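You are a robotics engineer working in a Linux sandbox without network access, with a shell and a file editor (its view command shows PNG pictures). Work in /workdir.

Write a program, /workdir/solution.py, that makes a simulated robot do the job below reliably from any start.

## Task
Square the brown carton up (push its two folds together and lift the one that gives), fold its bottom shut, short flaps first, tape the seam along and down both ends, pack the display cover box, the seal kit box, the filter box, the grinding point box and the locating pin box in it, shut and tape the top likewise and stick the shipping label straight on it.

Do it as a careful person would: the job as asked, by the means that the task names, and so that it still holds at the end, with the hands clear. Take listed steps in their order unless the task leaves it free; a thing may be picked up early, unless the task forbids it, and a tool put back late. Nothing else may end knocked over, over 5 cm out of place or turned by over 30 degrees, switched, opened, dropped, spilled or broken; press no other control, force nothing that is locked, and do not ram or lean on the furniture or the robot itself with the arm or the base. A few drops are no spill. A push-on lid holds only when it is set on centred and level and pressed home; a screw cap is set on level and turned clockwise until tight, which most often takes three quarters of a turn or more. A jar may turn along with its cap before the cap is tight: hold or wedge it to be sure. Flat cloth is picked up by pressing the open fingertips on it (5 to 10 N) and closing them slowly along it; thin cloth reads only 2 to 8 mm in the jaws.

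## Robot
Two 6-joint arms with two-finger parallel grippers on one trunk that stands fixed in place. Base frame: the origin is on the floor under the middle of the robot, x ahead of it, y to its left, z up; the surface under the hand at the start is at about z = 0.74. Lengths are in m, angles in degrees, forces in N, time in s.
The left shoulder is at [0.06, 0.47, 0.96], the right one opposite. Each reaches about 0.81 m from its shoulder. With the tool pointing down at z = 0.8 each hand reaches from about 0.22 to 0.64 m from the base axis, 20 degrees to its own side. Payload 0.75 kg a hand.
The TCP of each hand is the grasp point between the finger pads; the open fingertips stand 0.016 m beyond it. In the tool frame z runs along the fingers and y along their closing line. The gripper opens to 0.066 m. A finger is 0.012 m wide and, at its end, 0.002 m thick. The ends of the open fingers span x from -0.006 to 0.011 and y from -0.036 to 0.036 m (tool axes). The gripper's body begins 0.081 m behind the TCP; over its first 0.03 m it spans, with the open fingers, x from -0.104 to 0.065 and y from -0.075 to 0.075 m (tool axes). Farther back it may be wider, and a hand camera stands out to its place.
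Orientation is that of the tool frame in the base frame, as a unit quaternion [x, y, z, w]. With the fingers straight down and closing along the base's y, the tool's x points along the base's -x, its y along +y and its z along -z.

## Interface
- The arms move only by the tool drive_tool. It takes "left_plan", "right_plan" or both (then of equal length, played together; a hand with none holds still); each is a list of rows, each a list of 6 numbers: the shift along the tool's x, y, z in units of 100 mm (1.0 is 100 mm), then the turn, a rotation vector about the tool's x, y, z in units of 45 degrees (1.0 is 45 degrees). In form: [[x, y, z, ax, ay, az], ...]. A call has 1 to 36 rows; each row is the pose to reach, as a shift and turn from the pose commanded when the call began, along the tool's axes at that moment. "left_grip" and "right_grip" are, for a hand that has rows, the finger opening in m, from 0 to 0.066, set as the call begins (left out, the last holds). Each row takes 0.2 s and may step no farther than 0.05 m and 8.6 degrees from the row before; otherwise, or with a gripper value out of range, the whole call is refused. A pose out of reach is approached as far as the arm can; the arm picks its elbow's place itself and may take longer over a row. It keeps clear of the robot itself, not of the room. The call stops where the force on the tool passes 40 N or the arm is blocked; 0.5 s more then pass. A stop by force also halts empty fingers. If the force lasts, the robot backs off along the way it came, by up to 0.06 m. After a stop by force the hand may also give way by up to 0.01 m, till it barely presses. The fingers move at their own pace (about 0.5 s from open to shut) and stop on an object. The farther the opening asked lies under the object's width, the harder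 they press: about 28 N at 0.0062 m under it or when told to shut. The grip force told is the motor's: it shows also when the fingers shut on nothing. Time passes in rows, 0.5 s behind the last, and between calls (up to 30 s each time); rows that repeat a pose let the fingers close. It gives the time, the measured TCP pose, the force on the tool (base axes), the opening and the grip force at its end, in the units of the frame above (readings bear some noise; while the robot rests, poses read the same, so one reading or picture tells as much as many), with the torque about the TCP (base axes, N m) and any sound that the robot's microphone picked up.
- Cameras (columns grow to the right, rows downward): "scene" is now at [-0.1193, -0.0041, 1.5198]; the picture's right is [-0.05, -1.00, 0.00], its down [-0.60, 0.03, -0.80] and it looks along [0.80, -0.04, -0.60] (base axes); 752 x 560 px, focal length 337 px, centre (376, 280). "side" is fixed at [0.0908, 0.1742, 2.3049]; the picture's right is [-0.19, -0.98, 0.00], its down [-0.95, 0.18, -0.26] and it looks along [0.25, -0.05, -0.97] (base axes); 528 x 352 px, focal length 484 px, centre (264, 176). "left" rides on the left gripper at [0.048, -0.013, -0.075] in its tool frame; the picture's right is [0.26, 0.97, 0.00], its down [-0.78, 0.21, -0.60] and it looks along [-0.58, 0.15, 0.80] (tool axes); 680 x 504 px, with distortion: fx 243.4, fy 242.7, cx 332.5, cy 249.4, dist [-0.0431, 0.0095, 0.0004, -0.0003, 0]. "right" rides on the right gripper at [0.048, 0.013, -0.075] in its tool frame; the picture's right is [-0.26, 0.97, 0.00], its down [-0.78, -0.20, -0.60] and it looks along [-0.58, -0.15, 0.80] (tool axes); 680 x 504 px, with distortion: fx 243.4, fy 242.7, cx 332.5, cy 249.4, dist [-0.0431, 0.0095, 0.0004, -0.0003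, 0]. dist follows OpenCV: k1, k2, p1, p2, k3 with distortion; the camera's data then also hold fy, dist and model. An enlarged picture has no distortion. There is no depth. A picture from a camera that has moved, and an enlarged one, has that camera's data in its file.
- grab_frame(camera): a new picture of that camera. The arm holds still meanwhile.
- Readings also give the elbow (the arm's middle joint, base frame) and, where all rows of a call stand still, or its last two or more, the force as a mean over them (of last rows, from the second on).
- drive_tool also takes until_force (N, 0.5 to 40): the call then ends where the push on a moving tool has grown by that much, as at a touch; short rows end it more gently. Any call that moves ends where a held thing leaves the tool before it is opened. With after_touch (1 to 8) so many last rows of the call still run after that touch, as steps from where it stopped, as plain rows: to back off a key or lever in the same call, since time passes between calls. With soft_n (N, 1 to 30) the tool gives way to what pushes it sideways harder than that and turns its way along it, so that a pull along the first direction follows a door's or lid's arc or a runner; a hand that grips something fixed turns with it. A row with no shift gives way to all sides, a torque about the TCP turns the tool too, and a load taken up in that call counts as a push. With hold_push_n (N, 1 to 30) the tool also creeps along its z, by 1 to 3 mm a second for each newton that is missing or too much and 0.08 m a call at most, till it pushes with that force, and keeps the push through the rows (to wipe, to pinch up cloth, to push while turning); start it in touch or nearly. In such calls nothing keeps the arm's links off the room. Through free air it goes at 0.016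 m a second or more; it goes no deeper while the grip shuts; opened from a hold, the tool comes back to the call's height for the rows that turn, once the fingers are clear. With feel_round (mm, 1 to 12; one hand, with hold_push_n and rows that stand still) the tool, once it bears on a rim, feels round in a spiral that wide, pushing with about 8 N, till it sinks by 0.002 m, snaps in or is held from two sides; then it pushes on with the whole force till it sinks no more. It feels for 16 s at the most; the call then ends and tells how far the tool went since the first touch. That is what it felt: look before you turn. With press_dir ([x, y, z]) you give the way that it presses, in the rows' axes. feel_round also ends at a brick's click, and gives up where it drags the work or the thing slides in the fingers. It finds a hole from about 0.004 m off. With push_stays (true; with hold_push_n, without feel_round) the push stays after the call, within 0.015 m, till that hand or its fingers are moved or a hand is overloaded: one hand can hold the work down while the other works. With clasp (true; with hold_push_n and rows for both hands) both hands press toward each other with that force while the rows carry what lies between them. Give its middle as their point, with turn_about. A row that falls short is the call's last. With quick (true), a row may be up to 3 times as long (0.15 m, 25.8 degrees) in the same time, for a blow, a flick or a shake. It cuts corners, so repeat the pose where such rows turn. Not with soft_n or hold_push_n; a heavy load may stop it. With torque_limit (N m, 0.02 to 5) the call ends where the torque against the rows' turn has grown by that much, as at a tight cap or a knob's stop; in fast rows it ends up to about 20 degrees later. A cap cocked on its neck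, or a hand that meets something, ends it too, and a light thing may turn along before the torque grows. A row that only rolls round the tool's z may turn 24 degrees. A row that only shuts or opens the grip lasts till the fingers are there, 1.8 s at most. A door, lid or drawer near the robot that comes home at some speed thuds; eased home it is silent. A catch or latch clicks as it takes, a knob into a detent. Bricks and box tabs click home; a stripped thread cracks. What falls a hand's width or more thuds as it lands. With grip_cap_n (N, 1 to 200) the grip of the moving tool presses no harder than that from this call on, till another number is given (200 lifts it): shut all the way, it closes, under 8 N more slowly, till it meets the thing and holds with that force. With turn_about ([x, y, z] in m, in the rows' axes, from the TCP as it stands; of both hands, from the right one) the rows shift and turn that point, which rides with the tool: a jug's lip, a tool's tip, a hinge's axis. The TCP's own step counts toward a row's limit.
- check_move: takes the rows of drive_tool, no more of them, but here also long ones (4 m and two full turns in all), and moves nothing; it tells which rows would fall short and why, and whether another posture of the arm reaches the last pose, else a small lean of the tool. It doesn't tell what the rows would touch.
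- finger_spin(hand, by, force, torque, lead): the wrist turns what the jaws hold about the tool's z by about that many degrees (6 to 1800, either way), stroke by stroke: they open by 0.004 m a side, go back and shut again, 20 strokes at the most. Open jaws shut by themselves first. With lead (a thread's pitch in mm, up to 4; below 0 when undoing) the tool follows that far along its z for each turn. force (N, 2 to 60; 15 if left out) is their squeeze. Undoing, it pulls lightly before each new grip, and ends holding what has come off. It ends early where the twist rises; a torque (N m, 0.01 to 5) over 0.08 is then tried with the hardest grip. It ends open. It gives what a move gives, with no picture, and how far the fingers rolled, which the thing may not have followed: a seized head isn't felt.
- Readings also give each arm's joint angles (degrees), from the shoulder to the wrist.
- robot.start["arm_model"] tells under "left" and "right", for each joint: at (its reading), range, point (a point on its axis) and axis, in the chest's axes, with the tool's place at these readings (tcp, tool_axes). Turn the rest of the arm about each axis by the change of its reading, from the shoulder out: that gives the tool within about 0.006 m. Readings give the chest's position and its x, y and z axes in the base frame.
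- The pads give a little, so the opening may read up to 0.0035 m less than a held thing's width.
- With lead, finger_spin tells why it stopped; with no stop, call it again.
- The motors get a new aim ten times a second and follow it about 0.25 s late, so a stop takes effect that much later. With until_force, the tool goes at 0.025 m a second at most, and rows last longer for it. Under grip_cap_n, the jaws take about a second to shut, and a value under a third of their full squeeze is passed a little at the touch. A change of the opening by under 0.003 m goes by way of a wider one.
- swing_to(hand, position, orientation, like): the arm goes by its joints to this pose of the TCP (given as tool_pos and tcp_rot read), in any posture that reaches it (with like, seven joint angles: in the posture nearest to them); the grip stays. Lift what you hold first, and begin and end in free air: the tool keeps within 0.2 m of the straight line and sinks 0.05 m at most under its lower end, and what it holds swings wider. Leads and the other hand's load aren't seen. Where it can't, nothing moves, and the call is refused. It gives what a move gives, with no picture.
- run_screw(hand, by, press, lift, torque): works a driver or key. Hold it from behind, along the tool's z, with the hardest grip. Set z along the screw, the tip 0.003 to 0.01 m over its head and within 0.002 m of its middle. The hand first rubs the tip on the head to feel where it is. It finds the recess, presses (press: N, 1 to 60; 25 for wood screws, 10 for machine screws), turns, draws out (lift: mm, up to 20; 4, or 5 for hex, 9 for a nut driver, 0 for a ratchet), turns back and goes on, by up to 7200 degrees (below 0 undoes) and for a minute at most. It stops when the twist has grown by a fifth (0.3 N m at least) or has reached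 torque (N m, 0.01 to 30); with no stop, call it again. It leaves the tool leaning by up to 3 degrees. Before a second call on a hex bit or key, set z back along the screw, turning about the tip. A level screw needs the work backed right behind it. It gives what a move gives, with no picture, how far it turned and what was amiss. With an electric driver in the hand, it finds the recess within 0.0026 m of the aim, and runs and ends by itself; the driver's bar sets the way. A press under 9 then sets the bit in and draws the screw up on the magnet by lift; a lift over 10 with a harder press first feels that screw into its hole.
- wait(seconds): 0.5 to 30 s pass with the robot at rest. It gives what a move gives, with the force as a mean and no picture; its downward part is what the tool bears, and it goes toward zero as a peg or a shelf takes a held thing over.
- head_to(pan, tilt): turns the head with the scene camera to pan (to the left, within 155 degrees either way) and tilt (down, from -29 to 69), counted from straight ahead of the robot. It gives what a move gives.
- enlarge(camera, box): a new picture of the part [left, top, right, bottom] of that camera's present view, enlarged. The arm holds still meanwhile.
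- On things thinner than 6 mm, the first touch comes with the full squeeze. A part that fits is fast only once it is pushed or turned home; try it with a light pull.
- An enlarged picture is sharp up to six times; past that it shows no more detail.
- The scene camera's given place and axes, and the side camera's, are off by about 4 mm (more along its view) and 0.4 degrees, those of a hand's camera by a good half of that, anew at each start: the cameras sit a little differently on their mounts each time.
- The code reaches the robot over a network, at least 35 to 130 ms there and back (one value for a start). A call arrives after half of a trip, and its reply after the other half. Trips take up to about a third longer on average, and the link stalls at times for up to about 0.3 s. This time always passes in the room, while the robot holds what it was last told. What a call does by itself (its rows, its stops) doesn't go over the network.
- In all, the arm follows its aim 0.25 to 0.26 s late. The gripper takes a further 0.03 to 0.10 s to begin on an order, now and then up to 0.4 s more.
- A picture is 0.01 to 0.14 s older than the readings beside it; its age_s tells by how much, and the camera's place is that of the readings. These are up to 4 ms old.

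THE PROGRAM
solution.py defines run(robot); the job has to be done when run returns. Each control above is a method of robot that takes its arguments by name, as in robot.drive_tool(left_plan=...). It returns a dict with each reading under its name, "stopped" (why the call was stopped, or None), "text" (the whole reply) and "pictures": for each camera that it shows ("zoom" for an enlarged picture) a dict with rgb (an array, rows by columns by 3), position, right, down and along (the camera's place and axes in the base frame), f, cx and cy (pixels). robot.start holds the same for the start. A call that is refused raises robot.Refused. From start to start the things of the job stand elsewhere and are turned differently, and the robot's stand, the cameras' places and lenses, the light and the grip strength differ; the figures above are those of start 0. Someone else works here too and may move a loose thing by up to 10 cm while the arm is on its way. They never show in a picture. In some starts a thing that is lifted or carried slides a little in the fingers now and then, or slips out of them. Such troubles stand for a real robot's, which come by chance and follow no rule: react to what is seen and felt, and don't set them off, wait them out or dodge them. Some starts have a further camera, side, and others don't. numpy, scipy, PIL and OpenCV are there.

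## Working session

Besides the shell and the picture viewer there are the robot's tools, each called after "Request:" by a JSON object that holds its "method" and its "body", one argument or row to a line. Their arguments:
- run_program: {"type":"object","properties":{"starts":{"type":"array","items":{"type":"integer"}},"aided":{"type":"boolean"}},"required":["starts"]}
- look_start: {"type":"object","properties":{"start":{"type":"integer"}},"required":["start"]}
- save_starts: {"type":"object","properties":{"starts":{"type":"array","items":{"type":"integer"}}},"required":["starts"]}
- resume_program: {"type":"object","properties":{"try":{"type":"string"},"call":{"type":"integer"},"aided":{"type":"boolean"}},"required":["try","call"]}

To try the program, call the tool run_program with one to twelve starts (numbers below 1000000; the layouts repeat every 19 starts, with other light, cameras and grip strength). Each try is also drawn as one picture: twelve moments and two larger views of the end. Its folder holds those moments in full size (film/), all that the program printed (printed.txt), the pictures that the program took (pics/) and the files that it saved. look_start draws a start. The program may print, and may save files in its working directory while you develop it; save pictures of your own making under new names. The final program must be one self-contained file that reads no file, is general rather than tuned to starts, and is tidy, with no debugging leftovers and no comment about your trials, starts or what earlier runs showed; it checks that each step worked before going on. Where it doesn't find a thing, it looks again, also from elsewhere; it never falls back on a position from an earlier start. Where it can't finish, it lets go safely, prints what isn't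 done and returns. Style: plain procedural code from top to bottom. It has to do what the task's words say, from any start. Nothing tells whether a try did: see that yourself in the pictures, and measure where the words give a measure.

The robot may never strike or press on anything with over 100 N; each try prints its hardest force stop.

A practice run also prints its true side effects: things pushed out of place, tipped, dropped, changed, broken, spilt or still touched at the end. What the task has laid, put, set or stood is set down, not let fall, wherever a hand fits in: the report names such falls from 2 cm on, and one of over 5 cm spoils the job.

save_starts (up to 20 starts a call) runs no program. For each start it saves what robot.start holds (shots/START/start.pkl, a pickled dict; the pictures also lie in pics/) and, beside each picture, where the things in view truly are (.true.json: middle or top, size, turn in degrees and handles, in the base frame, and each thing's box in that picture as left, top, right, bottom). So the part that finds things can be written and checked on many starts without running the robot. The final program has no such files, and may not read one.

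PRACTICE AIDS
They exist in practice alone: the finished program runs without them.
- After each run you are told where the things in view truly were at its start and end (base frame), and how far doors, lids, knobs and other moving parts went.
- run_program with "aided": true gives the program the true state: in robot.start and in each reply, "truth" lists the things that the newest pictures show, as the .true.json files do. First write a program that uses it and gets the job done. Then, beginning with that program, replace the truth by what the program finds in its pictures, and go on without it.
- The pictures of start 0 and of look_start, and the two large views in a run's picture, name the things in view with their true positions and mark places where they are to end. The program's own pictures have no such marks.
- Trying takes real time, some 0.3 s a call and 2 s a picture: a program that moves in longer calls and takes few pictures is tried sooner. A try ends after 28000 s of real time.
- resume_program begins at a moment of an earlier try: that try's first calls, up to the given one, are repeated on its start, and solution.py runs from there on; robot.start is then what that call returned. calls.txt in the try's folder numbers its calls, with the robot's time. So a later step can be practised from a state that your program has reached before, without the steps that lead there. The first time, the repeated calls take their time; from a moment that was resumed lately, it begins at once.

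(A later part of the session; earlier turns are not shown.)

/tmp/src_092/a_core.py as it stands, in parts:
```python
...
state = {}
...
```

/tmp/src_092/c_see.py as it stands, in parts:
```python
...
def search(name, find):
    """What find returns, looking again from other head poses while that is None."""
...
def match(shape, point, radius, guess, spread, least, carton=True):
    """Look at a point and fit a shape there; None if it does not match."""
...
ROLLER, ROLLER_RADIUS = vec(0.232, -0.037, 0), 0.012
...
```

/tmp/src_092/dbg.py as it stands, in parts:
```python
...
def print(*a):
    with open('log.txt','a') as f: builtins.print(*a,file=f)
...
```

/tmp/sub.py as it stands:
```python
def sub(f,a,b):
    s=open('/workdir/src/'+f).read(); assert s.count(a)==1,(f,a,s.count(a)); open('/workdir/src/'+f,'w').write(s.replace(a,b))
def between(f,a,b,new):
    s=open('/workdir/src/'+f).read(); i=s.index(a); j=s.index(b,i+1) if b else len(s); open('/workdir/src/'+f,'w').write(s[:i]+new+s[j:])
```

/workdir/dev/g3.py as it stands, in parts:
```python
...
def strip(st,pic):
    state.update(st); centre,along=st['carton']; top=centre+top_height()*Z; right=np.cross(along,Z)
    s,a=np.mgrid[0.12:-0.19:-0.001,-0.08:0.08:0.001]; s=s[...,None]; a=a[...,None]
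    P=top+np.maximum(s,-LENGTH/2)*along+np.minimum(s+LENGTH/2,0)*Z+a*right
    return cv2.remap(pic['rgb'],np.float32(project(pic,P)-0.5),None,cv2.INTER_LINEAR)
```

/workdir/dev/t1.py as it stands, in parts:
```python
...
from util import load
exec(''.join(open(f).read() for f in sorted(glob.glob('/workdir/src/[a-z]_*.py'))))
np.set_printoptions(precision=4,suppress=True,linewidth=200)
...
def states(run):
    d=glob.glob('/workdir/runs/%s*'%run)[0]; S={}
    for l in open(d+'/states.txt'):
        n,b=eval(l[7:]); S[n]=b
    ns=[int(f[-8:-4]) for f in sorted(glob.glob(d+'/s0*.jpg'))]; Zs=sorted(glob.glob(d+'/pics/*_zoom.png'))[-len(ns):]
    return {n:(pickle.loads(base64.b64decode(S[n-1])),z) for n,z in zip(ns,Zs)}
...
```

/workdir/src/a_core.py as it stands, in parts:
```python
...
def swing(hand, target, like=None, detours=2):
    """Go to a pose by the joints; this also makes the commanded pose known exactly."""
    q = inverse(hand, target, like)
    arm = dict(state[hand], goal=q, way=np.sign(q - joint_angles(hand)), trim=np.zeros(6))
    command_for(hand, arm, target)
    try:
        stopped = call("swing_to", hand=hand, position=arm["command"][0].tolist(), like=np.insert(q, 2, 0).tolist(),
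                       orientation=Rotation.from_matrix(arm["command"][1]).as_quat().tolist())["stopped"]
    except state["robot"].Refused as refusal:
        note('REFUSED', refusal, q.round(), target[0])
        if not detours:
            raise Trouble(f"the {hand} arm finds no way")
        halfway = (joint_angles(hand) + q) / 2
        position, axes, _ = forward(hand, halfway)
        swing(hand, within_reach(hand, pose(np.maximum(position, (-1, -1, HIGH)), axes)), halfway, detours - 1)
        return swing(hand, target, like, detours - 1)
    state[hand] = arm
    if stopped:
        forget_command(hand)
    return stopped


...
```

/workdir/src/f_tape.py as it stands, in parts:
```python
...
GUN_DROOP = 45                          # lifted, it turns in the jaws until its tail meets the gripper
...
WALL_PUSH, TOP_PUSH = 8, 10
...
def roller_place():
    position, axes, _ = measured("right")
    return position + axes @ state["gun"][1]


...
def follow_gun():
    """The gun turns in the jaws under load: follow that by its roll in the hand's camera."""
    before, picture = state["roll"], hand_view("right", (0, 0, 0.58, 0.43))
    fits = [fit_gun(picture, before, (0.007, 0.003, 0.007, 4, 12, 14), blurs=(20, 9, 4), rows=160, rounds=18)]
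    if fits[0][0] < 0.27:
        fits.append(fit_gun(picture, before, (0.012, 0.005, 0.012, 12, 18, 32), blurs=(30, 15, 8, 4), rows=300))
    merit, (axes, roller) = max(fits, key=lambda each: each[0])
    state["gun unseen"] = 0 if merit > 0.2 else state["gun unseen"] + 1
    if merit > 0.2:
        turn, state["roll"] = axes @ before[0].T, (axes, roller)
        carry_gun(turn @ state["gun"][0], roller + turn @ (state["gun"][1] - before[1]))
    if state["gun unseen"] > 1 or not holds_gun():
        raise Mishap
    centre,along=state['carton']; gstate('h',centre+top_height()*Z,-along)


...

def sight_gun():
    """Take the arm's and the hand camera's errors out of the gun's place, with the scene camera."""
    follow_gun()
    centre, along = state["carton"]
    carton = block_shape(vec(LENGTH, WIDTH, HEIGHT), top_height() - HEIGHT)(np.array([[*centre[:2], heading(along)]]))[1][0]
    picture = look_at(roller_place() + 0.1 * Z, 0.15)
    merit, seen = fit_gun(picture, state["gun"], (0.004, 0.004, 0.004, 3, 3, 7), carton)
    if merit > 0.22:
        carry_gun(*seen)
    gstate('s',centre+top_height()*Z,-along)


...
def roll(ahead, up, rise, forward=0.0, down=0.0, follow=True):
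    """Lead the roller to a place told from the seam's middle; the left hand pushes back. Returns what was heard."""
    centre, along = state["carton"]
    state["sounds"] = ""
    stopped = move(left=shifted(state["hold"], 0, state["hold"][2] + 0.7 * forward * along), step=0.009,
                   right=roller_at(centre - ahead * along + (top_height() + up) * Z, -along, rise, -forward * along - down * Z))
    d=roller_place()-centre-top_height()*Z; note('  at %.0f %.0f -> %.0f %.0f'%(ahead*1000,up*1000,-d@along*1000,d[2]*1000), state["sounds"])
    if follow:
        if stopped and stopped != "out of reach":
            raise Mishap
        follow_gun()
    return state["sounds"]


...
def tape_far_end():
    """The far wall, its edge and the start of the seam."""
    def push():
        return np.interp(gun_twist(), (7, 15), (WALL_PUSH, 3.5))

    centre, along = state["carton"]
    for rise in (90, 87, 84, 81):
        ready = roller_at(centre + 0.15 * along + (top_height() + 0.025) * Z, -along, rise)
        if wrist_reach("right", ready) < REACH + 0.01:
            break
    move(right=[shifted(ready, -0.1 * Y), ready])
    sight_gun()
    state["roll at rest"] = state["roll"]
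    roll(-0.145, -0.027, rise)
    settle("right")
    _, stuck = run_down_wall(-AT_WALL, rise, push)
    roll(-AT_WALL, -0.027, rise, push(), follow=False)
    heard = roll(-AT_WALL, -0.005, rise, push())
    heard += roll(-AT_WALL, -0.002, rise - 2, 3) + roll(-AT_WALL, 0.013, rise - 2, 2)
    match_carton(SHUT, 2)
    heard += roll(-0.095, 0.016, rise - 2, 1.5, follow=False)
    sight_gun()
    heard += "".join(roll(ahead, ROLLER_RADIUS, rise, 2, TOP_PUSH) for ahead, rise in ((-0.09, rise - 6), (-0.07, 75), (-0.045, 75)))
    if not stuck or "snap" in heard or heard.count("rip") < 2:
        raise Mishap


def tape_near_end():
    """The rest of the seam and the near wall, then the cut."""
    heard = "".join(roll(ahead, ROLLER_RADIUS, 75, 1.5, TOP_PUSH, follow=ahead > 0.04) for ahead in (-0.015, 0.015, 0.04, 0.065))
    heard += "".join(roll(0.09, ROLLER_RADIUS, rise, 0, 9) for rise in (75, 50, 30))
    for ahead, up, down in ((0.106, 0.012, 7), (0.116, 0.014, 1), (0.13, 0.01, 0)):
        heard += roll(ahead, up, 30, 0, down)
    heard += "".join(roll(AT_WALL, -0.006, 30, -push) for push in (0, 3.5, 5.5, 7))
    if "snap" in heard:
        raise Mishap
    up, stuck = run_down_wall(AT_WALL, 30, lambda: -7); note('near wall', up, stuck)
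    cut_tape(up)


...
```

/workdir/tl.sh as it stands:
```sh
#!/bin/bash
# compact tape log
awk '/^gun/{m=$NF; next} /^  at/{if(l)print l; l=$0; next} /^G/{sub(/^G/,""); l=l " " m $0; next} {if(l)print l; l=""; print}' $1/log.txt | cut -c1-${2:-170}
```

```bash
cd /workdir; cat > lat.sh <<'E'
r=$1; shift
for s in $*; do ./tl.sh runs/${r}_start$s 200 | python3 -c "
import sys,re
o=[]
for l in sys.stdin:
    if l.startswith('MARK gun'):
        if o: print($s,' '.join(o))
        o=[]
    m=re.match(r'  at (-95|-90|-70|-45|-15|15|40|65|90|106|116) (\d+) -> (\S+) (\S+) ?(rip|snap)?',l)
    if m:
        g=re.search(r' h (\S+) (\S+) (\S+) r(\S+) y(\S+) n(\S+) .* dr(\S+)',l)
        o.append(m[1]+{'rip':'R','snap':'S',None:''}[m[5]]+(':%s/n%s/d%s'%(g[2],g[6],g[7]) if g else ''))
print($s,' '.join(o))
"; done
E
sh lat.sh 092 67 68 70 71 72 73 75 80 82 84 85 93 | cut -c1-170; for r in 090_start63 090_start60 092_start67 092_start73 092_start75 092_start82 092_start85 092_start68; do echo $r $(python3 - <<E
import pickle,base64
for l in open('/workdir/runs/$r/states.txt'):
    k,b=eval(l[7:]); s=pickle.loads(base64.b64decode(b))
    if 'roll at rest' in s: print(s['readings']['right_finger_force'],s['readings']['right_grip_width'],s['right']['zero error'].round(1)); break
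E
); done
```

```text
67 -95:-2/n-2/d43 -90R:11/n2/d39 -70:12/n-1/d38 -45:16/n-1/d37 -15 15 40S 65:20/n-1/d35 90:17/n-1/d35 90:18/n-0/d32 90:18/n1/d31 106:14/n0/d31 116R:2/n-4/d31
67 -95:-4/n-2/d40 -90R:9/n3/d36 -70:12/n-1/d34 -45:17/n-1/d33 -15 15 40S 65:19/n-1/d31 90:18/n-1/d30 90:19/n0/d27 90:25/n3/d24 106:21/n2/d21 116R:-1/n-4/d21
67 -95:-1/n-2/d42 -90R:1/n-0/d40 -70R:7/n-0/d38 -45R:14/n-1/d37 -15 15 40 65S:20/n0/d34 90:17/n-1/d33 90:18/n-1/d32 90:16/n-1/d31 106R:12/n-1/d31 116:7/n-4/d27
67 -95:-2/n-2/d41 -90R:8/n2/d37 -70:12/n-1/d36 -45:16/n-1/d35 -15 15 40S 65:18/n-1/d34 90:17/n-2/d34 90:18/n-0/d31 90:21/n2/d28 106:19/n2/d26 116R:-4/n-5/d27
68 -95:-2/n-2/d43 -90R:-1/n-1/d43 -70R:0/n-2/d43 -45R:2/n-1/d43 -15R 15R 40R 65R:14/n-2/d43 90:14/n-2/d43 90:14/n-1/d41 90:16/n-0/d40 106R:13/n-1/d40 116:1/n-4/d38
68 -95:-3/n-2/d45 -90R:0/n-1/d45 -70R:2/n-1/d44 -45R:1/n-2/d44 -15R 15R 40R 65R:4/n-2/d44 90:6/n-2/d44 90R:8/n-1/d43 90:9/n-1/d42 106:10/n-1/d42 116:1/n-3/d42
70 -95R:-2/n-2/d44 -90:-0/n-2/d44 -70R:-1/n-2/d44 -45R:-2/n-3/d44 -15R 15R 40R 65R:-0/n-2/d45 90R:4/n-2/d45 90:5/n-1/d43 90:7/n-1/d43 106R:6/n-1/d43 116:2/n-1/d42
70 -95R:-3/n-2/d48 -90R:-2/n-1/d47 -70:-3/n-3/d47 -45R:-4/n-3/d47 -15R 15R 40R 65R:-9/n-3/d46 90R:-7/n-2/d46 90R:-6/n-1/d45 90R:-4/n-1/d44 106R:-4/n-1/d43 116:-5/n-2/d44
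71 -95:-3/n-2/d42 -90R:2/n-1/d41 -70R:6/n-1/d39 -45R:8/n-2/d39 -15R 15R 40 65:18/n-0/d37 90:17/n-1/d36 90:15/n-1/d34 90:15/n-1/d33 106S:12/n-1/d33 116:1/n-3/d32
71 -95:-1/n-2/d47 -90R:2/n-1/d46 -70R:3/n-2/d46 -45R:4/n-2/d46 -15R 15R 40R 65R:11/n-2/d46 90R:14/n-2/d46 90:16/n-1/d44 90:17/n0/d42 106R:12/n-1/d42 116:4/n-1/d41
71 -95:-3/n-2/d44 -90R:3/n-0/d42 -70R:6/n-1/d41 -45R:5/n-2/d41 -15R 15R 40R 65R:4/n-2/d41 90R:4/n-2/d41 90R:5/n-2/d40 90R:6/n-0/d39 106R:7/n-1/d38 116:-0/n-2/d38
72 -95:-4/n-2/d46 -90R:-0/n-1/d44 -70R:1/n-2/d44 -45R:0/n-2/d44 -15R 15R 40R 65R:4/n-2/d43 90R:5/n-2/d43 90:7/n-1/d42 90:11/n-0/d41 106R:12/n-1/d41 116:1/n-1/d40
72 -95:-4/n-3/d46 -90S:-3/n-1/d45 -70:-0/n-2/d44 -45R:1/n-2/d44
72 -95:-4/n-2/d46 -90R:-2/n0/d43 -70:-4/n-2/d43 -45R:-3/n-2/d42 -15R 15R 40R 65R:-1/n-1/d41 90:0/n-2/d41 90R:1/n-1/d39 90R:3/n-0/d38 106R:2/n-0/d38 116:-3/n-2/d38
73 -95:-4/n-2/d45 -90R:-0/n-1/d44 -70R:2/n-1/d43 -45R:7/n-1/d43 -15R 15 40 65:22/n-0/d41 90S:18/n-1/d40 90:16/n-1/d38 90:18/n0/d36 106:16/n1/d35 116R:-1/n-3/d35
73 -95:-2/n-2/d43 -90R:1/n-1/d41 -70R:2/n-2/d41 -45R:6/n-1/d40 -15R 15 40 65:16/n-1/d38 90:18/n-1/d37 90S:18/n-1/d34 90:16/n0/d32 106:14/n0/d31 116R:-2/n-5/d31
73 -95:-2/n-2/d46 -90R:4/n0/d44 -70:5/n-2/d43 -45R:7/n-2/d43 -15 15 40 65S:19/n-0/d41 90:17/n-1/d40 90:18/n-0/d38 90:17/n0/d36 106:14/n1/d35 116R:2/n-3/d34
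73 -95:-4/n-3/d41 -90R:2/n-0/d39 -70R:6/n-0/d38 -45R:10/n-1/d36 -15 15 40 65S:21/n0/d34 90:18/n-1/d33 90:18/n-0/d30 90:17/n1/d28 106:15/n1/d27 116R:-5/n-6/d27
75 -95:-2/n-2/d47 -90R:-2/n-2/d47 -70R:3/n-0/d45 -45R:5/n-1/d44 -15R 15 40 65:15/n-0/d43 90:16/n-1/d42 90S:16/n-0/d40 90:18/n0/d39 106:14/n-0/d38 116:-2/n-6/d39
75 -95:-3/n-2/d41 -90R:1/n-1/d40 -70R:4/n-1/d39 -45R:7/n-1/d39 -15R 15 40 65:18/n-1/d37 90S:17/n-1/d37 90:17/n0/d35 90:16/n-0/d34 106:16/n0/d33 116R:2/n-7/d29
75 -95:-3/n-2/d42 -90R:0/n-1/d40 -70R:4/n-1/d38 -45R:9/n-1/d37 -15 15 40 65S:20/n0/d35 90:19/n-1/d33 90:20/n1/d31 90:20/n2/d29 106:20/n1/d27 116R:-2/n-6/d27
75 -95:-5/n-3/d44 -90R:-1/n-1/d44 -70R:3/n-1/d43 -45R:7/n-1/d41 -15R 15 40 65:17/n-1/d40 90:17/n-1/d39 90S:20/n0/d37 90:20/n2/d35 106:18/n1/d33 116R:-2/n-7/d32
80 -95:-3/n-2/d46 -90R:8/n2/d42 -70:9/n-2/d42 -45R:8/n-2/d42 -15R 15R 40R 65R:13/n-2/d43 90R:14/n-2/d42 90:14/n-1/d41 90:17/n-0/d40 106R:14/n-0/d39 116:4/n-2/d38
80 -95:-6/n-3/d44 -90R:-2/n0/d41 -70R:1/n-1/d40 -45R:4/n-1/d38 -15R 15R 40R 65R:8/n-0/d36 90R:11/n-1/d35 90:17/n-0/d32 90:17/n0/d31 106:15/n-0/d30 116:-1/n-4/d30
82 -95:-4/n-2/d43 -90R:10/n2/d39 -70:14/n-1/d38 -45R:14/n-1/d37 -15 15 40 65S:17/n-1/d35 90:16/n-2/d35 90:16/n-1/d32 90:15/n-1/d32 106R:15/n-1/d31 116:1/n-2/d31
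82 -95:-1/n-2/d65 -90:-1/n-1/d65 -70:1/n-1/d66 -45:1/n-1/d66
82 -95:3/n-1/d41 -90S:6/n-1/d40 -70R:7/n-1/d39 -45R:7/n-2/d38
82 -95:2/n-2/d37 -90R:8/n-1/d36 -70R:9/n-2/d35 -45R:10/n-1/d34 -15R 15 40 65:15/n11/d25 90
84 -95:-3/n-2/d43 -90R:0/n-1/d42 -70R:0/n-2/d42 -45R:2/n-1/d42 -15R 15R 40R 65R:11/n-2/d42 90R:15/n-1/d42 90:16/n-1/d41 90:16/n-0/d40 106:14/n-1/d40 116R:11/n-4/d35
84 -95:-5/n-3/d45 -90R:-1/n-1/d44 -70R:-1/n-2/d44 -45R:-1/n-2/d44 -15R 15R 40R 65R:3/n-2/d44 90R:6/n-2/d44 90:5/n-2/d44 90:3/n-2/d44 106:3/n-1/d44 116:1/n-3/d45
85 -95:0/n-1/d47 -90R:6/n-1/d46 -70R:8/n-2/d46 -45R:11/n-1/d46 -15 15 40 65S:14/n-2/d46 90:17/n-2/d46 90:18/n0/d43 90:18/n1/d41 106:15/n-0/d40 116R:3/n-1/d39
85 -95:-4/n-2/d43 -90R:1/n-0/d42 -70R:5/n-1/d41 -45R:8/n-1/d40 -15R 15 40 65:18/n-1/d39 90:15/n-2/d39 90S:17/n-0/d36 90:17/n0/d35 106R:13/n-0/d34 116:3/n-4/d33
85 -95:-2/n-2/d43 -90R:1/n-1/d42 -70R:5/n-1/d41 -45R:6/n-2/d41 -15R 15R 40 65:17/n-1/d41 90:17/n-2/d41 90:18/n-0/d39 90:14/n-1/d38 106:15/n-0/d37 116S:5/n-4/d35
85 -95:-4/n-2/d44 -90R:1/n-0/d42 -70R:3/n-1/d42 -45R:4/n-2/d42 -15R 15R 40R 65R:13/n-1/d41 90R:15/n-2/d41 90:17/n-1/d39 90:17/n0/d38 106:14/n-0/d38 116R:3/n-2/d36
85 -95:-3/n-2/d43 -90R:6/n0/d41 -70R:12/n-0/d39 -45R:13/n-2/d39 -15 15 40 65S:19/n-0/d37 90:20/n0/d35 90:22/n0/d31 90:22/n1/d28 106:13/n-0/d27 116R:-3/n-5/d28
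85 -95:-4/n-2/d44 -90R:3/n-0/d42 -70R:9/n-0/d40 -45R:13/n-1/d39 -15 15 40 65S:21/n0/d37 90:19/n-0/d35 90:20/n0/d32 90:20/n1/d29 106:14/n-0/d28 116R:-1/n-4/d29
85 -95:-4/n-2/d43 -90R:4/n0/d41 -70R:8/n-0/d39 -45R:12/n-1/d38 -15 15 40 65S:18/n-1/d37 90:18/n-0/d35 90:19/n-0/d31 90:21/n1/d29 106:13/n-1/d28 116:-1/n-5/d28
85 -95:-3/n-2/d44 -90R:4/n0/d43 -70R:8/n-1/d41 -45R:10/n-1/d41 -15 15 40 65S:22/n1/d38 90:20/n-0/d37 90:19/n0/d34 90:19/n1/d31 106:15/n0/d30 116:1/n-4/d30
93 -95:-2/n-2/d50 -90R:4/n-1/d50 -70R:4/n-2/d50 -45R:5/n-2/d50 -15R 15R 40R 65R:13/n-2/d50 90R:17/n-1/d50 90:14/n-1/d48 90R:12/n-1/d48 106R:13/n-1/d48 116:0/n-1/d48
93 -95:-1/n-2/d51 -90R:1/n-1/d50 -70R:0/n-2/d51 -45R:-1/n-2/d51 -15R 15R 40R 65R:1/n-2/d51 90R:4/n-2/d51 90:4/n-1/d50 90:5/n-1/d49 106:4/n-1/d49 116:0/n-1/d50
090_start63 19.8 0.022 [ 1.5 -0.2 -0.5 -2.2 -1.3 -0. ]
090_start60 30.8 0.0218 [-1.4 0.1 -0.3 3.4 0.3 -0. ]
092_start67 19.5 0.0219 [ 0.4 0. -0.2 -0.4 -0.7 0. ]
092_start73 31.9 0.0218 [ 1. -0. -0. -0.7 -0.7 -0. ]
092_start75 21.8 0.0219 [-0.9 -0.1 -0.1 2.8 -0. 0. ]
092_start82 32.9 0.022 [ 1.3 -0.1 -0.5 -2.2 -1.3 0. ]
092_start85 32.2 0.0218 [ 0.3 0.2 -0.2 -0.5 -0. -0. ]
092_start68 32.9 0.0217 [-1.2 0.1 -0.3 1.1 3.3 -0. ]
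```

```bash
cd /workdir; python3 - <<'E'
exec(open('/tmp/sub.py').read())
sub('f_tape.py','''def sight_gun():''','''def gun_gives_way():
    """Whether the gun has lost so much droop that following it farther would straighten the wrist into its dead point."""
    axes = state["gun"][0]
    return np.degrees(np.arctan2(axes[2, 0], -axes[2, 2])) < GUN_DROOP - 8


def sight_gun():''')
sub('f_tape.py','''    heard += "".join(roll(ahead, ROLLER_RADIUS, rise, 2, TOP_PUSH) for ahead, rise in ((-0.09, rise - 6), (-0.07, 75), (-0.045, 75)))
''','''    heard += roll(-0.09, ROLLER_RADIUS, rise - 6, 2, TOP_PUSH)
    for ahead in (-0.07, -0.045):
        heard += roll(ahead, ROLLER_RADIUS, 75, 2, TOP_PUSH, follow=not gun_gives_way())
''')
sub('f_tape.py','''    heard = "".join(roll(ahead, ROLLER_RADIUS, 75, 1.5, TOP_PUSH, follow=ahead > 0.04) for ahead in (-0.015, 0.015, 0.04, 0.065))
    heard += "".join(roll(0.09, ROLLER_RADIUS, rise, 0, 9) for rise in (75, 50, 30))
''','''    heard = ""
    for ahead in (-0.015, 0.015, 0.04, 0.065):
        heard += roll(ahead, ROLLER_RADIUS, 75, 1.5, TOP_PUSH, follow=ahead > 0.04 and not gun_gives_way())
    for rise in (75, 50, 30):
        heard += roll(0.09, ROLLER_RADIUS, rise, 0, 9, follow=rise < 75 or not gun_gives_way())
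''')
E
cat > tidy.py <<'E'
import ast,glob,re
src=''.join(open(f).read() for f in sorted(glob.glob('/workdir/src/[a-z]_*.py')))
DBG={'note','sketch','rep','see','cart','mark','glook','glook2','glk','gstate','lk','lk2'}
lines=src.split('\n')
def isdbg(n):
    if isinstance(n,ast.Expr) and isinstance(n.value,ast.Call):
        f=n.value.func
        if isinstance(f,ast.Name) and f.id in DBG: return True
        if isinstance(f,ast.Attribute) and f.attr=='imwrite': return True
    if isinstance(n,ast.Assign):
        t=ast.get_source_segment(src,n)
        if t.startswith(("centre,along=state['carton']",'d=roller_place()')): return True
    return False
cuts=[n for n in ast.walk(ast.parse(src)) if isdbg(n)]
touched=set()
for n in sorted(cuts,key=lambda n:(n.lineno,n.col_offset),reverse=True):
    assert n.lineno==n.end_lineno
    l=lines[n.lineno-1]; lines[n.lineno-1]=l[:n.col_offset]+'\0'+l[n.end_col_offset:]; touched.add(n.lineno-1)
out=[]
for i,l in enumerate(lines):
    if i in touched:
        l=re.sub(r';\s*\0','',l); l=re.sub(r'\0;\s*','',l).replace('\0','')
        if not l.strip(): continue
    out.append(l.rstrip())
s='\n'.join(out).replace(' as refusal:',':')
exec(open('/workdir/tidy_fix.py').read())
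open('/workdir/final.py','w').write(s.rstrip()+'\n')
t=ast.parse(s)
import builtins
top={n.name for n in t.body if isinstance(n,(ast.FunctionDef,ast.ClassDef))}
for n in t.body:
    if isinstance(n,ast.Assign): top|={x.id for g in n.targets for x in ast.walk(g) if isinstance(x,ast.Name)}
    if isinstance(n,(ast.Import,ast.ImportFrom)): top|={a.asname or a.name for a in n.names}
used={x.id for x in ast.walk(t) if isinstance(x,ast.Name) and isinstance(x.ctx,ast.Load)}
print('unused globals',top-used-{'run'})
for f in t.body:
    if isinstance(f,ast.FunctionDef):
        st={x.id for x in ast.walk(f) if isinstance(x,ast.Name) and isinstance(x.ctx,ast.Store)}
        ar={x.arg for x in ast.walk(f) if isinstance(x,ast.arg)}|{x.name for x in ast.walk(f) if isinstance(x,(ast.FunctionDef,ast.ExceptHandler)) and x.name}
        ld={x.id for x in ast.walk(f) if isinstance(x,ast.Name) and isinstance(x.ctx,ast.Load)}
        if (st|ar)-ld-{'_',f.name}: print('unused in',f.name,(st|ar)-ld-{'_',f.name})
        if ld-st-ar-top-set(dir(builtins)): print('UNDEFINED in',f.name,ld-st-ar-top-set(dir(builtins)))
for i,l in enumerate(s.split('\n')):
    if len(l)>140: print('long',i+1,len(l))
    if re.search(r"; [a-z_]+[(=]|'[a-z ]+'",l) and '"""' not in l and '#' not in l: print('odd',i+1,l[:150])
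print(len(s.split('\n')),'lines')
E
: > tidy_fix.py; python3 tidy.py; grep -nE "\b(see|lk|lk2|glook2|glk|glook)\(" src/[a-z]_*.py | cut -c1-170
```

```text
unused globals {'felt'}
unused in blobs {'count'}
unused in tape_near_end {'stuck'}
unused in box_under_hand {'paint'}
unused in take_box {'roll', 'cost', 'put_pitch', 'pitch'}
long 859 150
long 958 143
long 1137 143
long 1550 152
long 1671 141
long 1805 155
1905 lines
src/d_square.py:82:    move(right=[at(angle, 6)["right"] for angle in (95, 105, 115, 125, 133)], step=0.015); see(133)
src/d_square.py:84:    move(right=[at(angle, force)["right"] for angle, force in ((120, 4), (105, 3), (88, 2))], step=0.02); see(88)
src/d_turn.py:54:        take_between(lambda force, gap: hold(start, along, 0, force, gap), TUBE_FORCE); see('clamped')
src/d_turn.py:65:              + [hold(end + 0.05 * Z, -Y, angle, TUBE_FORCE) for angle in range(0, 91, 10)], step=0.02); see('turned')
src/d_turn.py:98:    take_between(lambda force, gap: hold(start, along, 0, force, gap), CLAMP_FORCE); see('clamped')
src/d_turn.py:101:              + [hold(end + 0.03 * Z, goal_along, 180, CLAMP_FORCE)], step=0.02); see('over')
src/e_flaps.py:57:    move_both([at(angle) for angle in (100, 115, 130, 145, 158)], step=0.012); see('155')
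src/e_flaps.py:90:    see('90')
src/g_pack.py:163:        del state["things"][name]; glook2(); mark(name)
src/h_label.py:23:    grip("left", 0); lk('shut', hold)
src/h_label.py:44:    move(right=[pressing(far + 0.002 * Z, along), pressing(far, along, 6)], step=0.006); lk2('held')
src/h_label.py:73:    lay_label(middle, along); lk2('laid')
src/h_label.py:75:    park(); lk2('pressed')
```

```bash
cd /workdir; cat src/g_pack.py src/h_label.py
```

```text
# ---------------------------------------------------------------- packing

FLOOR = TABLE + 2 * CARD + 0.001
TRAVEL = TABLE + HEIGHT + SHORT_FLAP + 0.05
GRIP_DEPTH = 0.013                      # fingertips under a box's top


def open_carton_blocks(centre, along):
    across = np.cross(Z, along)
    blocks = []
    for side in (-1, 1):
        blocks += [block(centre + side * along * (LENGTH / 2 - CARD + 0.05), along, 0.1, WIDTH, TABLE + HEIGHT + SHORT_FLAP),
                   block(centre + side * across * (WIDTH / 2 - CARD + 0.04), along, LENGTH, 0.08, TABLE + HEIGHT),
                   block(centre + side * across * (WIDTH / 2 + 0.055), along, LENGTH, 0.04, TABLE + HEIGHT + 0.02)]
    return blocks


def grasps(name, place, along, blocks):
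    """Ways to take a box that lies at place: cost, pitch, gripped width, pose and wrist twist."""
    _, (length, width, height), hand = BOXES[name][:3]
    found = []
    for line, size in ((np.cross(Z, along), width), (along, length)):
        if size > max(width, 0.055):
            continue
        points = hull(min(size + 0.02, 0.066))
        for side in (-1, 1):
            for pitch in range(-50, 51, 5):
                axes = frame(-Z, side * line) @ rot(Y, pitch)
                target = tip_at(place + (TABLE + height - GRIP_DEPTH) * Z + 0.008 * axes[:, 2] * vec(1, 1, 0), axes)
                if feasible(hand, target) and feasible(hand, shifted(target, 0.06 * Z)):
                    room = clearance(target, points, blocks)
                    cost = abs(pitch) * 0.15 + (size - width) * 1000 + 2500 * max(0.012 - room, 0)
                    found.append((cost, pitch, size, target, inverse(hand, target)[5]))
    return found


def placings(name, centre, along, blocks):
    """Ways to hold a box over its place in the carton: cost, pitch, roll, pose and wrist twist."""
    _, (length, width, height), hand, (ahead, aside), stacked = BOXES[name]
    across = np.cross(Z, along)
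    rest = centre + ahead * along + aside * across + (FLOOR + stacked * 0.024) * Z
    points, found = hull(width + 0.008), []
    for line in (along, -along) + ((across, -across) if length < 0.1 else ()):
        for pitch in range(-40, 41, 5):
            for roll in range(-20, 21, 5):
                axes = frame(-Z, line) @ rot(X, roll) @ rot(Y, pitch)
                target = tip_at(rest + (height - GRIP_DEPTH + width / 2 * abs(sin(roll))) * Z, axes)
                if wrist_reach(hand, target) < REACH:
                    room = clearance(target, points, blocks)
                    if room > -0.005 and feasible(hand, target):
                        found.append((2500 * max(0.012 - room, 0), pitch, roll, target, inverse(hand, target)[5]))
    return found


def plan_transfer(name, place, lying, others, centre, along, inside):
    """The best pair of a grasp and a hold over the box's place in the carton."""
    takes, puts = grasps(name, place, lying, others), placings(name, centre, along, inside)
    pairs = [(take[0] + put[0] + 0.05 * (put[2] ** 2 + (take[1] - put[1]) ** 2) + 0.02 * abs(take[4] - put[4]), take, put)
             for take in takes for put in puts]
    return min(pairs, key=lambda pair: pair[0], default=None)


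def over(hand, target, height):
    return within_reach(hand, shifted(target, (height - target[0][2]) * Z))


def draw_nearer(name, blocks):
    """Slide a box that is hard to grasp to a freer place, with the shut fingertips pressing on its top."""
    (place, _), (_, size, hand) = state["things"][name], BOXES[name][:3]
    top, outline = place + (TABLE + size[2]) * Z, np.linalg.norm(size[:2]) / 2 * levels(np.arange(0, 360, 45)[:, None])

    def room(point):
        return clearance(pose(point + (TABLE + 0.02) * Z, np.eye(3)), outline, blocks)

    def merit(way):
        far = np.linalg.norm((place + way - mirror(hand) @ SHOULDER)[:2])
        return min(room(place + way), 0.04) + 3 * min(room(place + way / 2), 0.005) - 0.7 * max(abs(far - 0.42) - 0.11, 0)

    def finger(point, line, push=NO_PUSH):
        return within_reach(hand, tip_at(point, frame(-Z, level(line)), push))

    way = max((length * level(turn) for length in (0.06, 0.09, 0.12, 0.15) for turn in range(0, 360, 10)), key=merit)
    line = max(range(0, 180, 15), key=lambda turn: min(clearance(finger(top + share * way, turn), hull(0), blocks) for share in (0, 0.5, 1)))
    line = heading(easy_line(hand, place, level(line))); note('draw', name, way, line)
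    start = top + 0.005 * unit(way)
    swing(hand, finger(start + 0.12 * Z, line))
    move(**{hand: finger(start + 0.01 * Z, line), hand + "_grip": 0})
    settle(hand)
    move(**{hand: [finger(start + share * way, line, -5 * Z) for share in (0, 0, 0.5, 1)]}, step=0.012); rep('drawn', hand)
    move(**{hand: [finger(start + way + up * Z, line) for up in (0.01, 0.12)]})


def box_under_hand(name):
    """The place and heading of a box as the camera of the hand above it shows them, or None."""
    paint, size, hand = BOXES[name][:3]
    picture = hand_view(hand, (0.2, 0, 0.8, 0.6))
    place, along = state["things"][name]
    found, merit = fit(picture, edge_field(picture, arm_pixels(picture)), block_shape(size, TABLE), (*place[:2], heading(along)),
                       (0.018, 0.018, 12), blurs=(12, 6, 2.5), rows=100, rounds=14)
    note('under hand', found - (*place[:2], heading(along)), round(merit, 2)); sketch(picture, block_shape(size, TABLE), found)
    return (vec(*found[:2], 0), level(found[2])) if merit > 0.25 else None


def take_box(name, inside, nudge):
    """Grip a box and raise it. Returns its gripped width and the hand's pose for setting it down; None if it is not held."""
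    hand = BOXES[name][2]
    (place, along), others = state["things"][name], obstacles(but=name) + inside
    plan = plan_transfer(name, place, along, others, *state["carton"], inside)
    if plan is None or plan[1][0] > 15:
        draw_nearer(name, others)
        return None
    cost, (_, pitch, size, take, _), (_, put_pitch, roll, put, _) = plan; note(name, 'cost %.0f' % cost, pitch, put_pitch, roll, size)
    swing(hand, over(hand, take, TABLE + 0.15))
    move(**{hand: within_reach(hand, shifted(take, 0.07 * Z)), hand + "_grip": min(size + 0.022, 0.066)})
    seen = box_under_hand(name)
    if seen is None:
        return None
    take = turned(take, place, rot(Z, heading(seen[1]) - heading(along)), seen[0] - place + nudge * np.cross(Z, along))
    move(**{hand: shifted(take, 0.03 * Z)})
    settle(hand)
    barred = move(**{hand: take}, step=0.008) == "out of reach"
    if measured(hand)[0][2] > take[0][2] + 0.007:
        move(**{hand: shifted(measured(hand), 0.08 * Z)}); note('LANDED ON BOX')
        if barred:
            draw_nearer(name, others)
        return None
    grip(hand, 0); rep('grip', hand)
    move(**{hand: [shifted(take, 0.04 * Z), over(hand, take, TRAVEL)]}); rep('up', hand)
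    return (size, put) if abs(opening(hand) - size) < 0.006 else None


def set_box_down(name, size, put):
    """Carry the held box into the carton. Returns whether it was still held when it got there."""
    _, _, hand, (ahead, _), _ = BOXES[name]
    middle = shifted(put, -0.01 * np.sign(ahead) * state["carton"][1])
    lift = 0.032 if ahead else 0.01
    swing(hand, over(hand, middle, TRAVEL + 0.01))
    if abs(opening(hand) - size) > 0.006:
        return False
    move(**{hand: [over(hand, middle, TABLE + HEIGHT), shifted(middle, lift * Z), shifted(put, lift * Z)]}, step=0.02)
    settle(hand)
    move(**{hand: shifted(put, -0.002 * Z)}, step=0.008); rep('put', hand)
    grip(hand, min(size + 0.008, 0.066))
    move(**{hand: [shifted(put, 0.03 * Z), shifted(middle, 0.045 * Z), over(hand, middle, TRAVEL)]}, step=0.025)
    return True


def pack_boxes():
    centre, along = state["carton"]
    across, inside = np.cross(Z, along), open_carton_blocks(centre, along)
    for name, (_, (length, width, height), hand, (ahead, aside), stacked) in BOXES.items():
        for nudge in (0, 0, 0.003, -0.003, 0, 0.005, -0.005):
            state["things"][name] = search(name, lambda: find_box(name))
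            held = take_box(name, inside, nudge)
            packed = held and set_box_down(name, *held)
            park(hand)
            if packed:
                break
        else:
            raise Trouble(f"the {name} cannot be packed")
        del state["things"][name]; glook2(); mark(name)
        inside.append(block(centre + ahead * along + aside * across, across, length, width, FLOOR + height + stacked * 0.024))


# ---------------------------------------------------------------- the label

LABEL_PITCH, LABEL_BITE = 24, 0.012
LABEL_ASIDE = 0.034                     # of its middle from the seam
WRIST_UP = vec(0, 0, 0, 0, -40, 90)     # the posture with the hand bent up from the forearm


def at_label(middle, along):
    """The left fingertips, one above the other, at the near end of a label that lies at middle."""
    return tip_at(middle - (LABEL[0] / 2 - LABEL_BITE) * along, aim(heading(along), LABEL_PITCH, -90))


def take_label(bite):
    """Pinch the end that stands out from the feeder and peel the label off."""
    place, along = search("label", find_label)
    hold = at_label(place + bite * along + (FEEDER_TOP + 0.003) * Z, along)
    swing("left", shifted(hold, 0.06 * (Z - along)), WRIST_UP)
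    move(left=shifted(hold, -0.035 * along), left_grip=0.028)
    settle("left")
    move(left=hold, step=0.012)
    grip("left", 0); lk('shut', hold)
    move(left=[shifted(hold, up * Z - back * along) for up, back in ((0.015, 0), (0.04, 0.005), (0.08, 0.02), (0.13, 0.05))], step=0.015)


def holds_label():
    ahead = fingertip("left") + 0.025 * measured("left")[1][:, 2]
    white = painted(look_at(ahead, 0.04), "white").mean(); note('white', white)
    return white > 0.08


def pressing(point, along, force=0.0):
    """The right hand's fingertips on either side of a point."""
    return within_reach("right", tip_at(point, rot(along, 15) @ frame(-Z, easy_line("right", point, along)), -force * Z))


def lay_label(middle, along):
    """Lower the hanging label, hold its far part down with the right hand and slip the left fingers out from under it."""
    end, far = at_label(middle + 0.011 * Z, along), middle + 0.03 * along
    move(left=[shifted(end, up * Z + ahead * along) for up, ahead in ((0.047, 0.013), (0.03, 0.005), (0.01, 0), (0, 0))], step=0.01)
    swing("right", pressing(far + 0.1 * Z - 0.05 * np.cross(Z, along), along))
    move(right=pressing(far + 0.012 * Z, along), right_grip=0.03)
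    move(right=[pressing(far + 0.002 * Z, along), pressing(far, along, 6)], step=0.006); lk2('held')
    grip("left", 0.008)
    move(left=shifted(end, -0.03 * along), step=0.008)
    shift("left", 0.07 * Z)
    park("left")


def press_label(middle, along):
    path = []
    for ahead in (0.03, 0.01, -0.01, -0.03):
        for aside in (0, -0.025, 0.025):
            point = middle + ahead * along + aside * np.cross(Z, along)
            path += [pressing(point + 0.012 * Z, along)] + [pressing(point, along, force) for force in (3, 7, 7, 0)] + [pressing(point + 0.012 * Z, along)]
    move(right=pressing(fingertip("right") + 0.012 * Z, along), right_grip=0.036)
    move(right=path + [pressing(middle + 0.1 * Z, along)], step=0.015)


def stick_label():
    centre, along = state["carton"]
    middle = centre + LABEL_ASIDE * np.cross(Z, along) + (top_height() + 0.001) * Z
    for bite in (0, 0.004, -0.003, 0.007):
        take_label(bite)
        swing("left", at_label(middle + 0.1 * Z + 0.015 * along, along), WRIST_UP)
        settle("left")
        if holds_label():
            break
        park("left")
    else:
        raise Trouble("the label cannot be taken")
    lay_label(middle, along); lk2('laid')
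    press_label(middle, along)
    park(); lk2('pressed')
    place, lying = search("label", lambda: find_block("white", LABEL, top_height(), overview()))
    note('LABEL', place - middle, heading(lying) - heading(along))
    if np.linalg.norm((place - middle)[:2]) > 0.03 or abs(wrap(heading(lying) - heading(along), 180)) > 6:
        raise Trouble("the label is not straight in its place")
```

```bash
cd /workdir; sed -n 76,128p runs/092_start68/calls.txt | cut -c1-60 | paste - - | column -t | cut -c1-150; grep -n "def look_at" -A22 src/c_see.py; sed -n 45,116p src/d_square.py; sed -n 40,99p src/e_flaps.py
```

```text
40:def look_at(point, radius):
41-    """An enlarged scene picture of that much room round a point."""
42-    view, size = state["view"], state["view"]["size"]
43-    half = min(view["f"] * radius / ((point - view["position"]) @ view["along"]), size[1] / 2) * size / size[1]
44-    middle = np.clip(project(view, point), half, size - half)
45-    return remounted(enlarged("scene", np.r_[middle - half, middle + half]), state["camera error"])
46-
47-
48-def hand_view(hand, part):
49-    """A part of a hand camera's view, given in shares of its size, free of distortion."""
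50-    picture = enlarged(hand, vec(*part) * np.tile(state["picture size"][hand], 2))
51-    read, true = read_pose(hand), measured(hand)
52-    turn = true[1] @ read[1].T
53-    position = true[0] + turn @ (picture["position"] - read[0]) + state[hand]["camera aside"] * true[1][:, 1]
54-    return displaced(picture, position - picture["position"], turn)
55-
56-
57-def colours(picture):
58-    """Hue in degrees from -60 to 300, saturation and brightness."""
59-    hue, saturation, value = cv2.split(cv2.cvtColor(cv2.GaussianBlur(np.float32(picture["rgb"] / 255), (0, 0), 1), cv2.COLOR_RGB2HSV))
60-    return (hue + 60) % 360 - 60, saturation, value
61-
62-

    apart = at_folds(middle, along, 2, stance, gap=0.011)
    come_down(raised(apart, 0.012), 0.1, right_grip=FORK)
    move(left=shifted(apart["left"], -0.002 * Z), right=shifted(apart["right"], -(HINGE_HEIGHT + 0.002) * Z), step=0.004)
    rise += fingertip("right")[2] - (tip_of(apart["right"])[2] - HINGE_HEIGHT) - 0.0013; rep('table'); note('rise', rise)
    move(left=shifted(measured("left"), 0.002 * Z), right=at_folds(middle, along, 2, stance, gap=0.007, rise=rise)["right"], step=0.006)
    for _ in range(5):
        settle(*HANDS, tolerance=0.0005)
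        if abs(measured("right")[0][2] - wanted("right")[0][2]) < 0.0008:
            break
    rep('hinge')
    middle = middle + 0.007 * along
    move(left=[shifted(wanted("left"), 0.018 * along), shifted(wanted("left"), 0.022 * along, 4 * along)], step=0.005); rep('touch')
    move_both([at_folds(middle, along, 2, stance, 8, rise=rise)], step=0.005)
    flat = span(); rep('pinch')
    for angle, force in ((12, 8), (14, 13), (17, 18), (26, 16), (36, 12)):
        move_both([at_folds(middle, along, angle, stance, force)], step=0.012); note(angle, round(1000 * (flat - span())))
        if flat - span() > 0.03:
            break
    closed = flat - span()
    if 0.01 < closed < 0.03:
        return 0
    move_both([at_folds(middle, along, 6, stance, 5 * (closed < 0.03)), raised(apart, 0.006), raised(apart, 0.1)], step=0.015)
    return -0.0018 if closed > 0.03 and angle < 20 else 0.0011


def erect(middle, along, stance, start):
    """Raise the right fold from the angle start and bend the carton past square, so that it springs back to square."""
    end = work_place(-0.005)

    def at(angle, force):
        share = np.interp(angle, (start, 82), (0, 1))
        return at_folds(middle + share * (end - middle), unit(along + share ** 2 * (-Y - along)), angle, stance, force)

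    move_both([at(angle, force) for angle, force in ((45, 8), (55, 7), (65, 6), (75, 6), (82, 6)) if angle > start], step=0.015); rep(82)
    move(right=at(85, 6)["right"], step=0.015)
    move(left=[shifted(wanted("left"), vec(0, 0.02, 0.03)), shifted(wanted("left"), vec(0, 0.1, 0.2))])
    move(right=[at(angle, 6)["right"] for angle in (95, 105, 115, 125, 133)], step=0.015); see(133)
    wait(12)
    move(right=[at(angle, force)["right"] for angle, force in ((120, 4), (105, 3), (88, 2))], step=0.02); see(88)
    shift("right", 0.08 * (Z - Y))
    state["carton"] = end - 0.03 * Y, -Y


def see_to_square():
    """Find the lying carton, and erect it anew while it leans."""
    for _ in range(4):
        middle, along, erected = search("carton", lambda: find_lying_carton(*state["carton"])); cart()
        state["carton"] = middle, along
        if erected > 86:
            return
        start, stance = min(erected, 80), (0, (0, 0))
        come_down(at_folds(middle, along, start, stance, gap=0.02), 0.1, right_grip=FORK)
        move_both([at_folds(middle, along, start, stance, force) for force in (0, 6)], step=0.01)
        erect(middle, along, stance, start)
    raise Trouble("the carton does not stay square")


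def square_up():
    rise = 0.0
    for _ in range(8):
        middle, along = search("carton", find_flat_carton)
        stance = choose_stance(middle, along)
        higher = crack_open(middle, along, stance, rise)
        if not higher:
            break
        rise += higher
        park()
    else:
        raise Trouble("the carton does not open")
    erect(middle + 0.007 * along, along, stance, 36)
    see_to_square()
    settle(*HANDS)


def fold_short_flaps(centre, along, top, tilts):
    """Bend both far in, so that they spring back to about level."""
    middle = centre + (top - 1.5 * CARD) * Z

    def at(angle, clearance=0.004, force=SHORT_FLAP_FORCE):
        tilt = [np.interp(angle, [0, 60, 155], [start, start - 5, 8]) for start in tilts]
        return on_flaps(middle + np.interp(angle, [0, 60, 100], [0.004, 0.006, 0.002]) * Z, -along, LENGTH / 2, angle,
                        np.interp(angle, [60, 90, 155], [0.05, 0.047, 0.044]), clearance, tilt, force)

    come_down(at(0, 0.035, 0), 0.07)
    move_both([at(0, force=0), at(20), at(40)], step=0.012)
    settle(*HANDS)
    move_both([at(60), at(80)], step=0.012)
    settle(*HANDS)
    move_both([at(angle) for angle in (100, 115, 130, 145, 158)], step=0.012); see('155')
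    wait(15)
    move_both([at(angle, force=0) for angle in (130, 100, 70)] + [raised(at(70, force=0), 0.1)])


def spread_long_flaps(centre, along):
    middle = centre + (TABLE + HEIGHT - CARD / 2) * Z

    def at(angle, clearance=-0.006):
        return on_flaps(middle, np.cross(Z, along), WIDTH / 2, angle, 0.055, clearance, np.interp(angle, [-60, 0], [15, 32]))

    come_down(at(0, -0.035), 0.08)
    move_both([at(angle) for angle in range(0, -121, -15)], step=0.015)
    wait(3)
    move_both([at(angle) for angle in (-90, -60, -40)] + [raised(at(-40), 0.1)])


def astride_seam(centre, along):
    """The left hand's open fingertips pressing on both long flaps at their near end."""
    return tip_at(centre + (top_height() + 0.003) * Z - 0.075 * along, aim(heading(along) - 35, 63), -14 * Z)


def fold_long_flaps(centre, along, top, start):
    """Shut both from the angle start, and leave the left hand pressing on both. Returns whether both gave way."""
    across = np.cross(Z, along)
    middle = centre + (top - CARD / 2) * Z

    def at(angle, force=LONG_FLAP_FORCE, radius=None):
        radius = radius or np.interp(angle, (-60, 0, 45, 90), (0.055, 0.064, 0.062, 0.052))
        return on_flaps(middle, across, WIDTH / 2, angle, radius, 0.0055, 45, force, (10, 40))

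    come_down(at(start - 33, 0, 0.09 if start else 0.076), 0.09)
    move_both([at(start, 0)] + [at(angle) for angle in range(start + 15, 91, 15)] + [at(90, 8)], step=0.015)
    see('90')
    if max(fingertip(hand)[2] for hand in HANDS) > top + 0.022:
        return False
    hold = state["hold"] = astride_seam(centre, along)
    move(left=shifted(at(90)["left"], 0.014 * Z), right=at(90, 14)["right"], step=0.008)
    move(left=shifted(hold, 0.025 * across + 0.015 * Z), step=0.015)
    move(left=[shifted(hold, 0.013 * Z), hold], left_grip=0.066, step=0.008)
    move(right=[shifted(at(90)["right"], 0.03 * Z), shifted(at(90)["right"], 0.1 * Z - 0.1 * Y)])
    park("right")
    return Truebash: column: command not found
```

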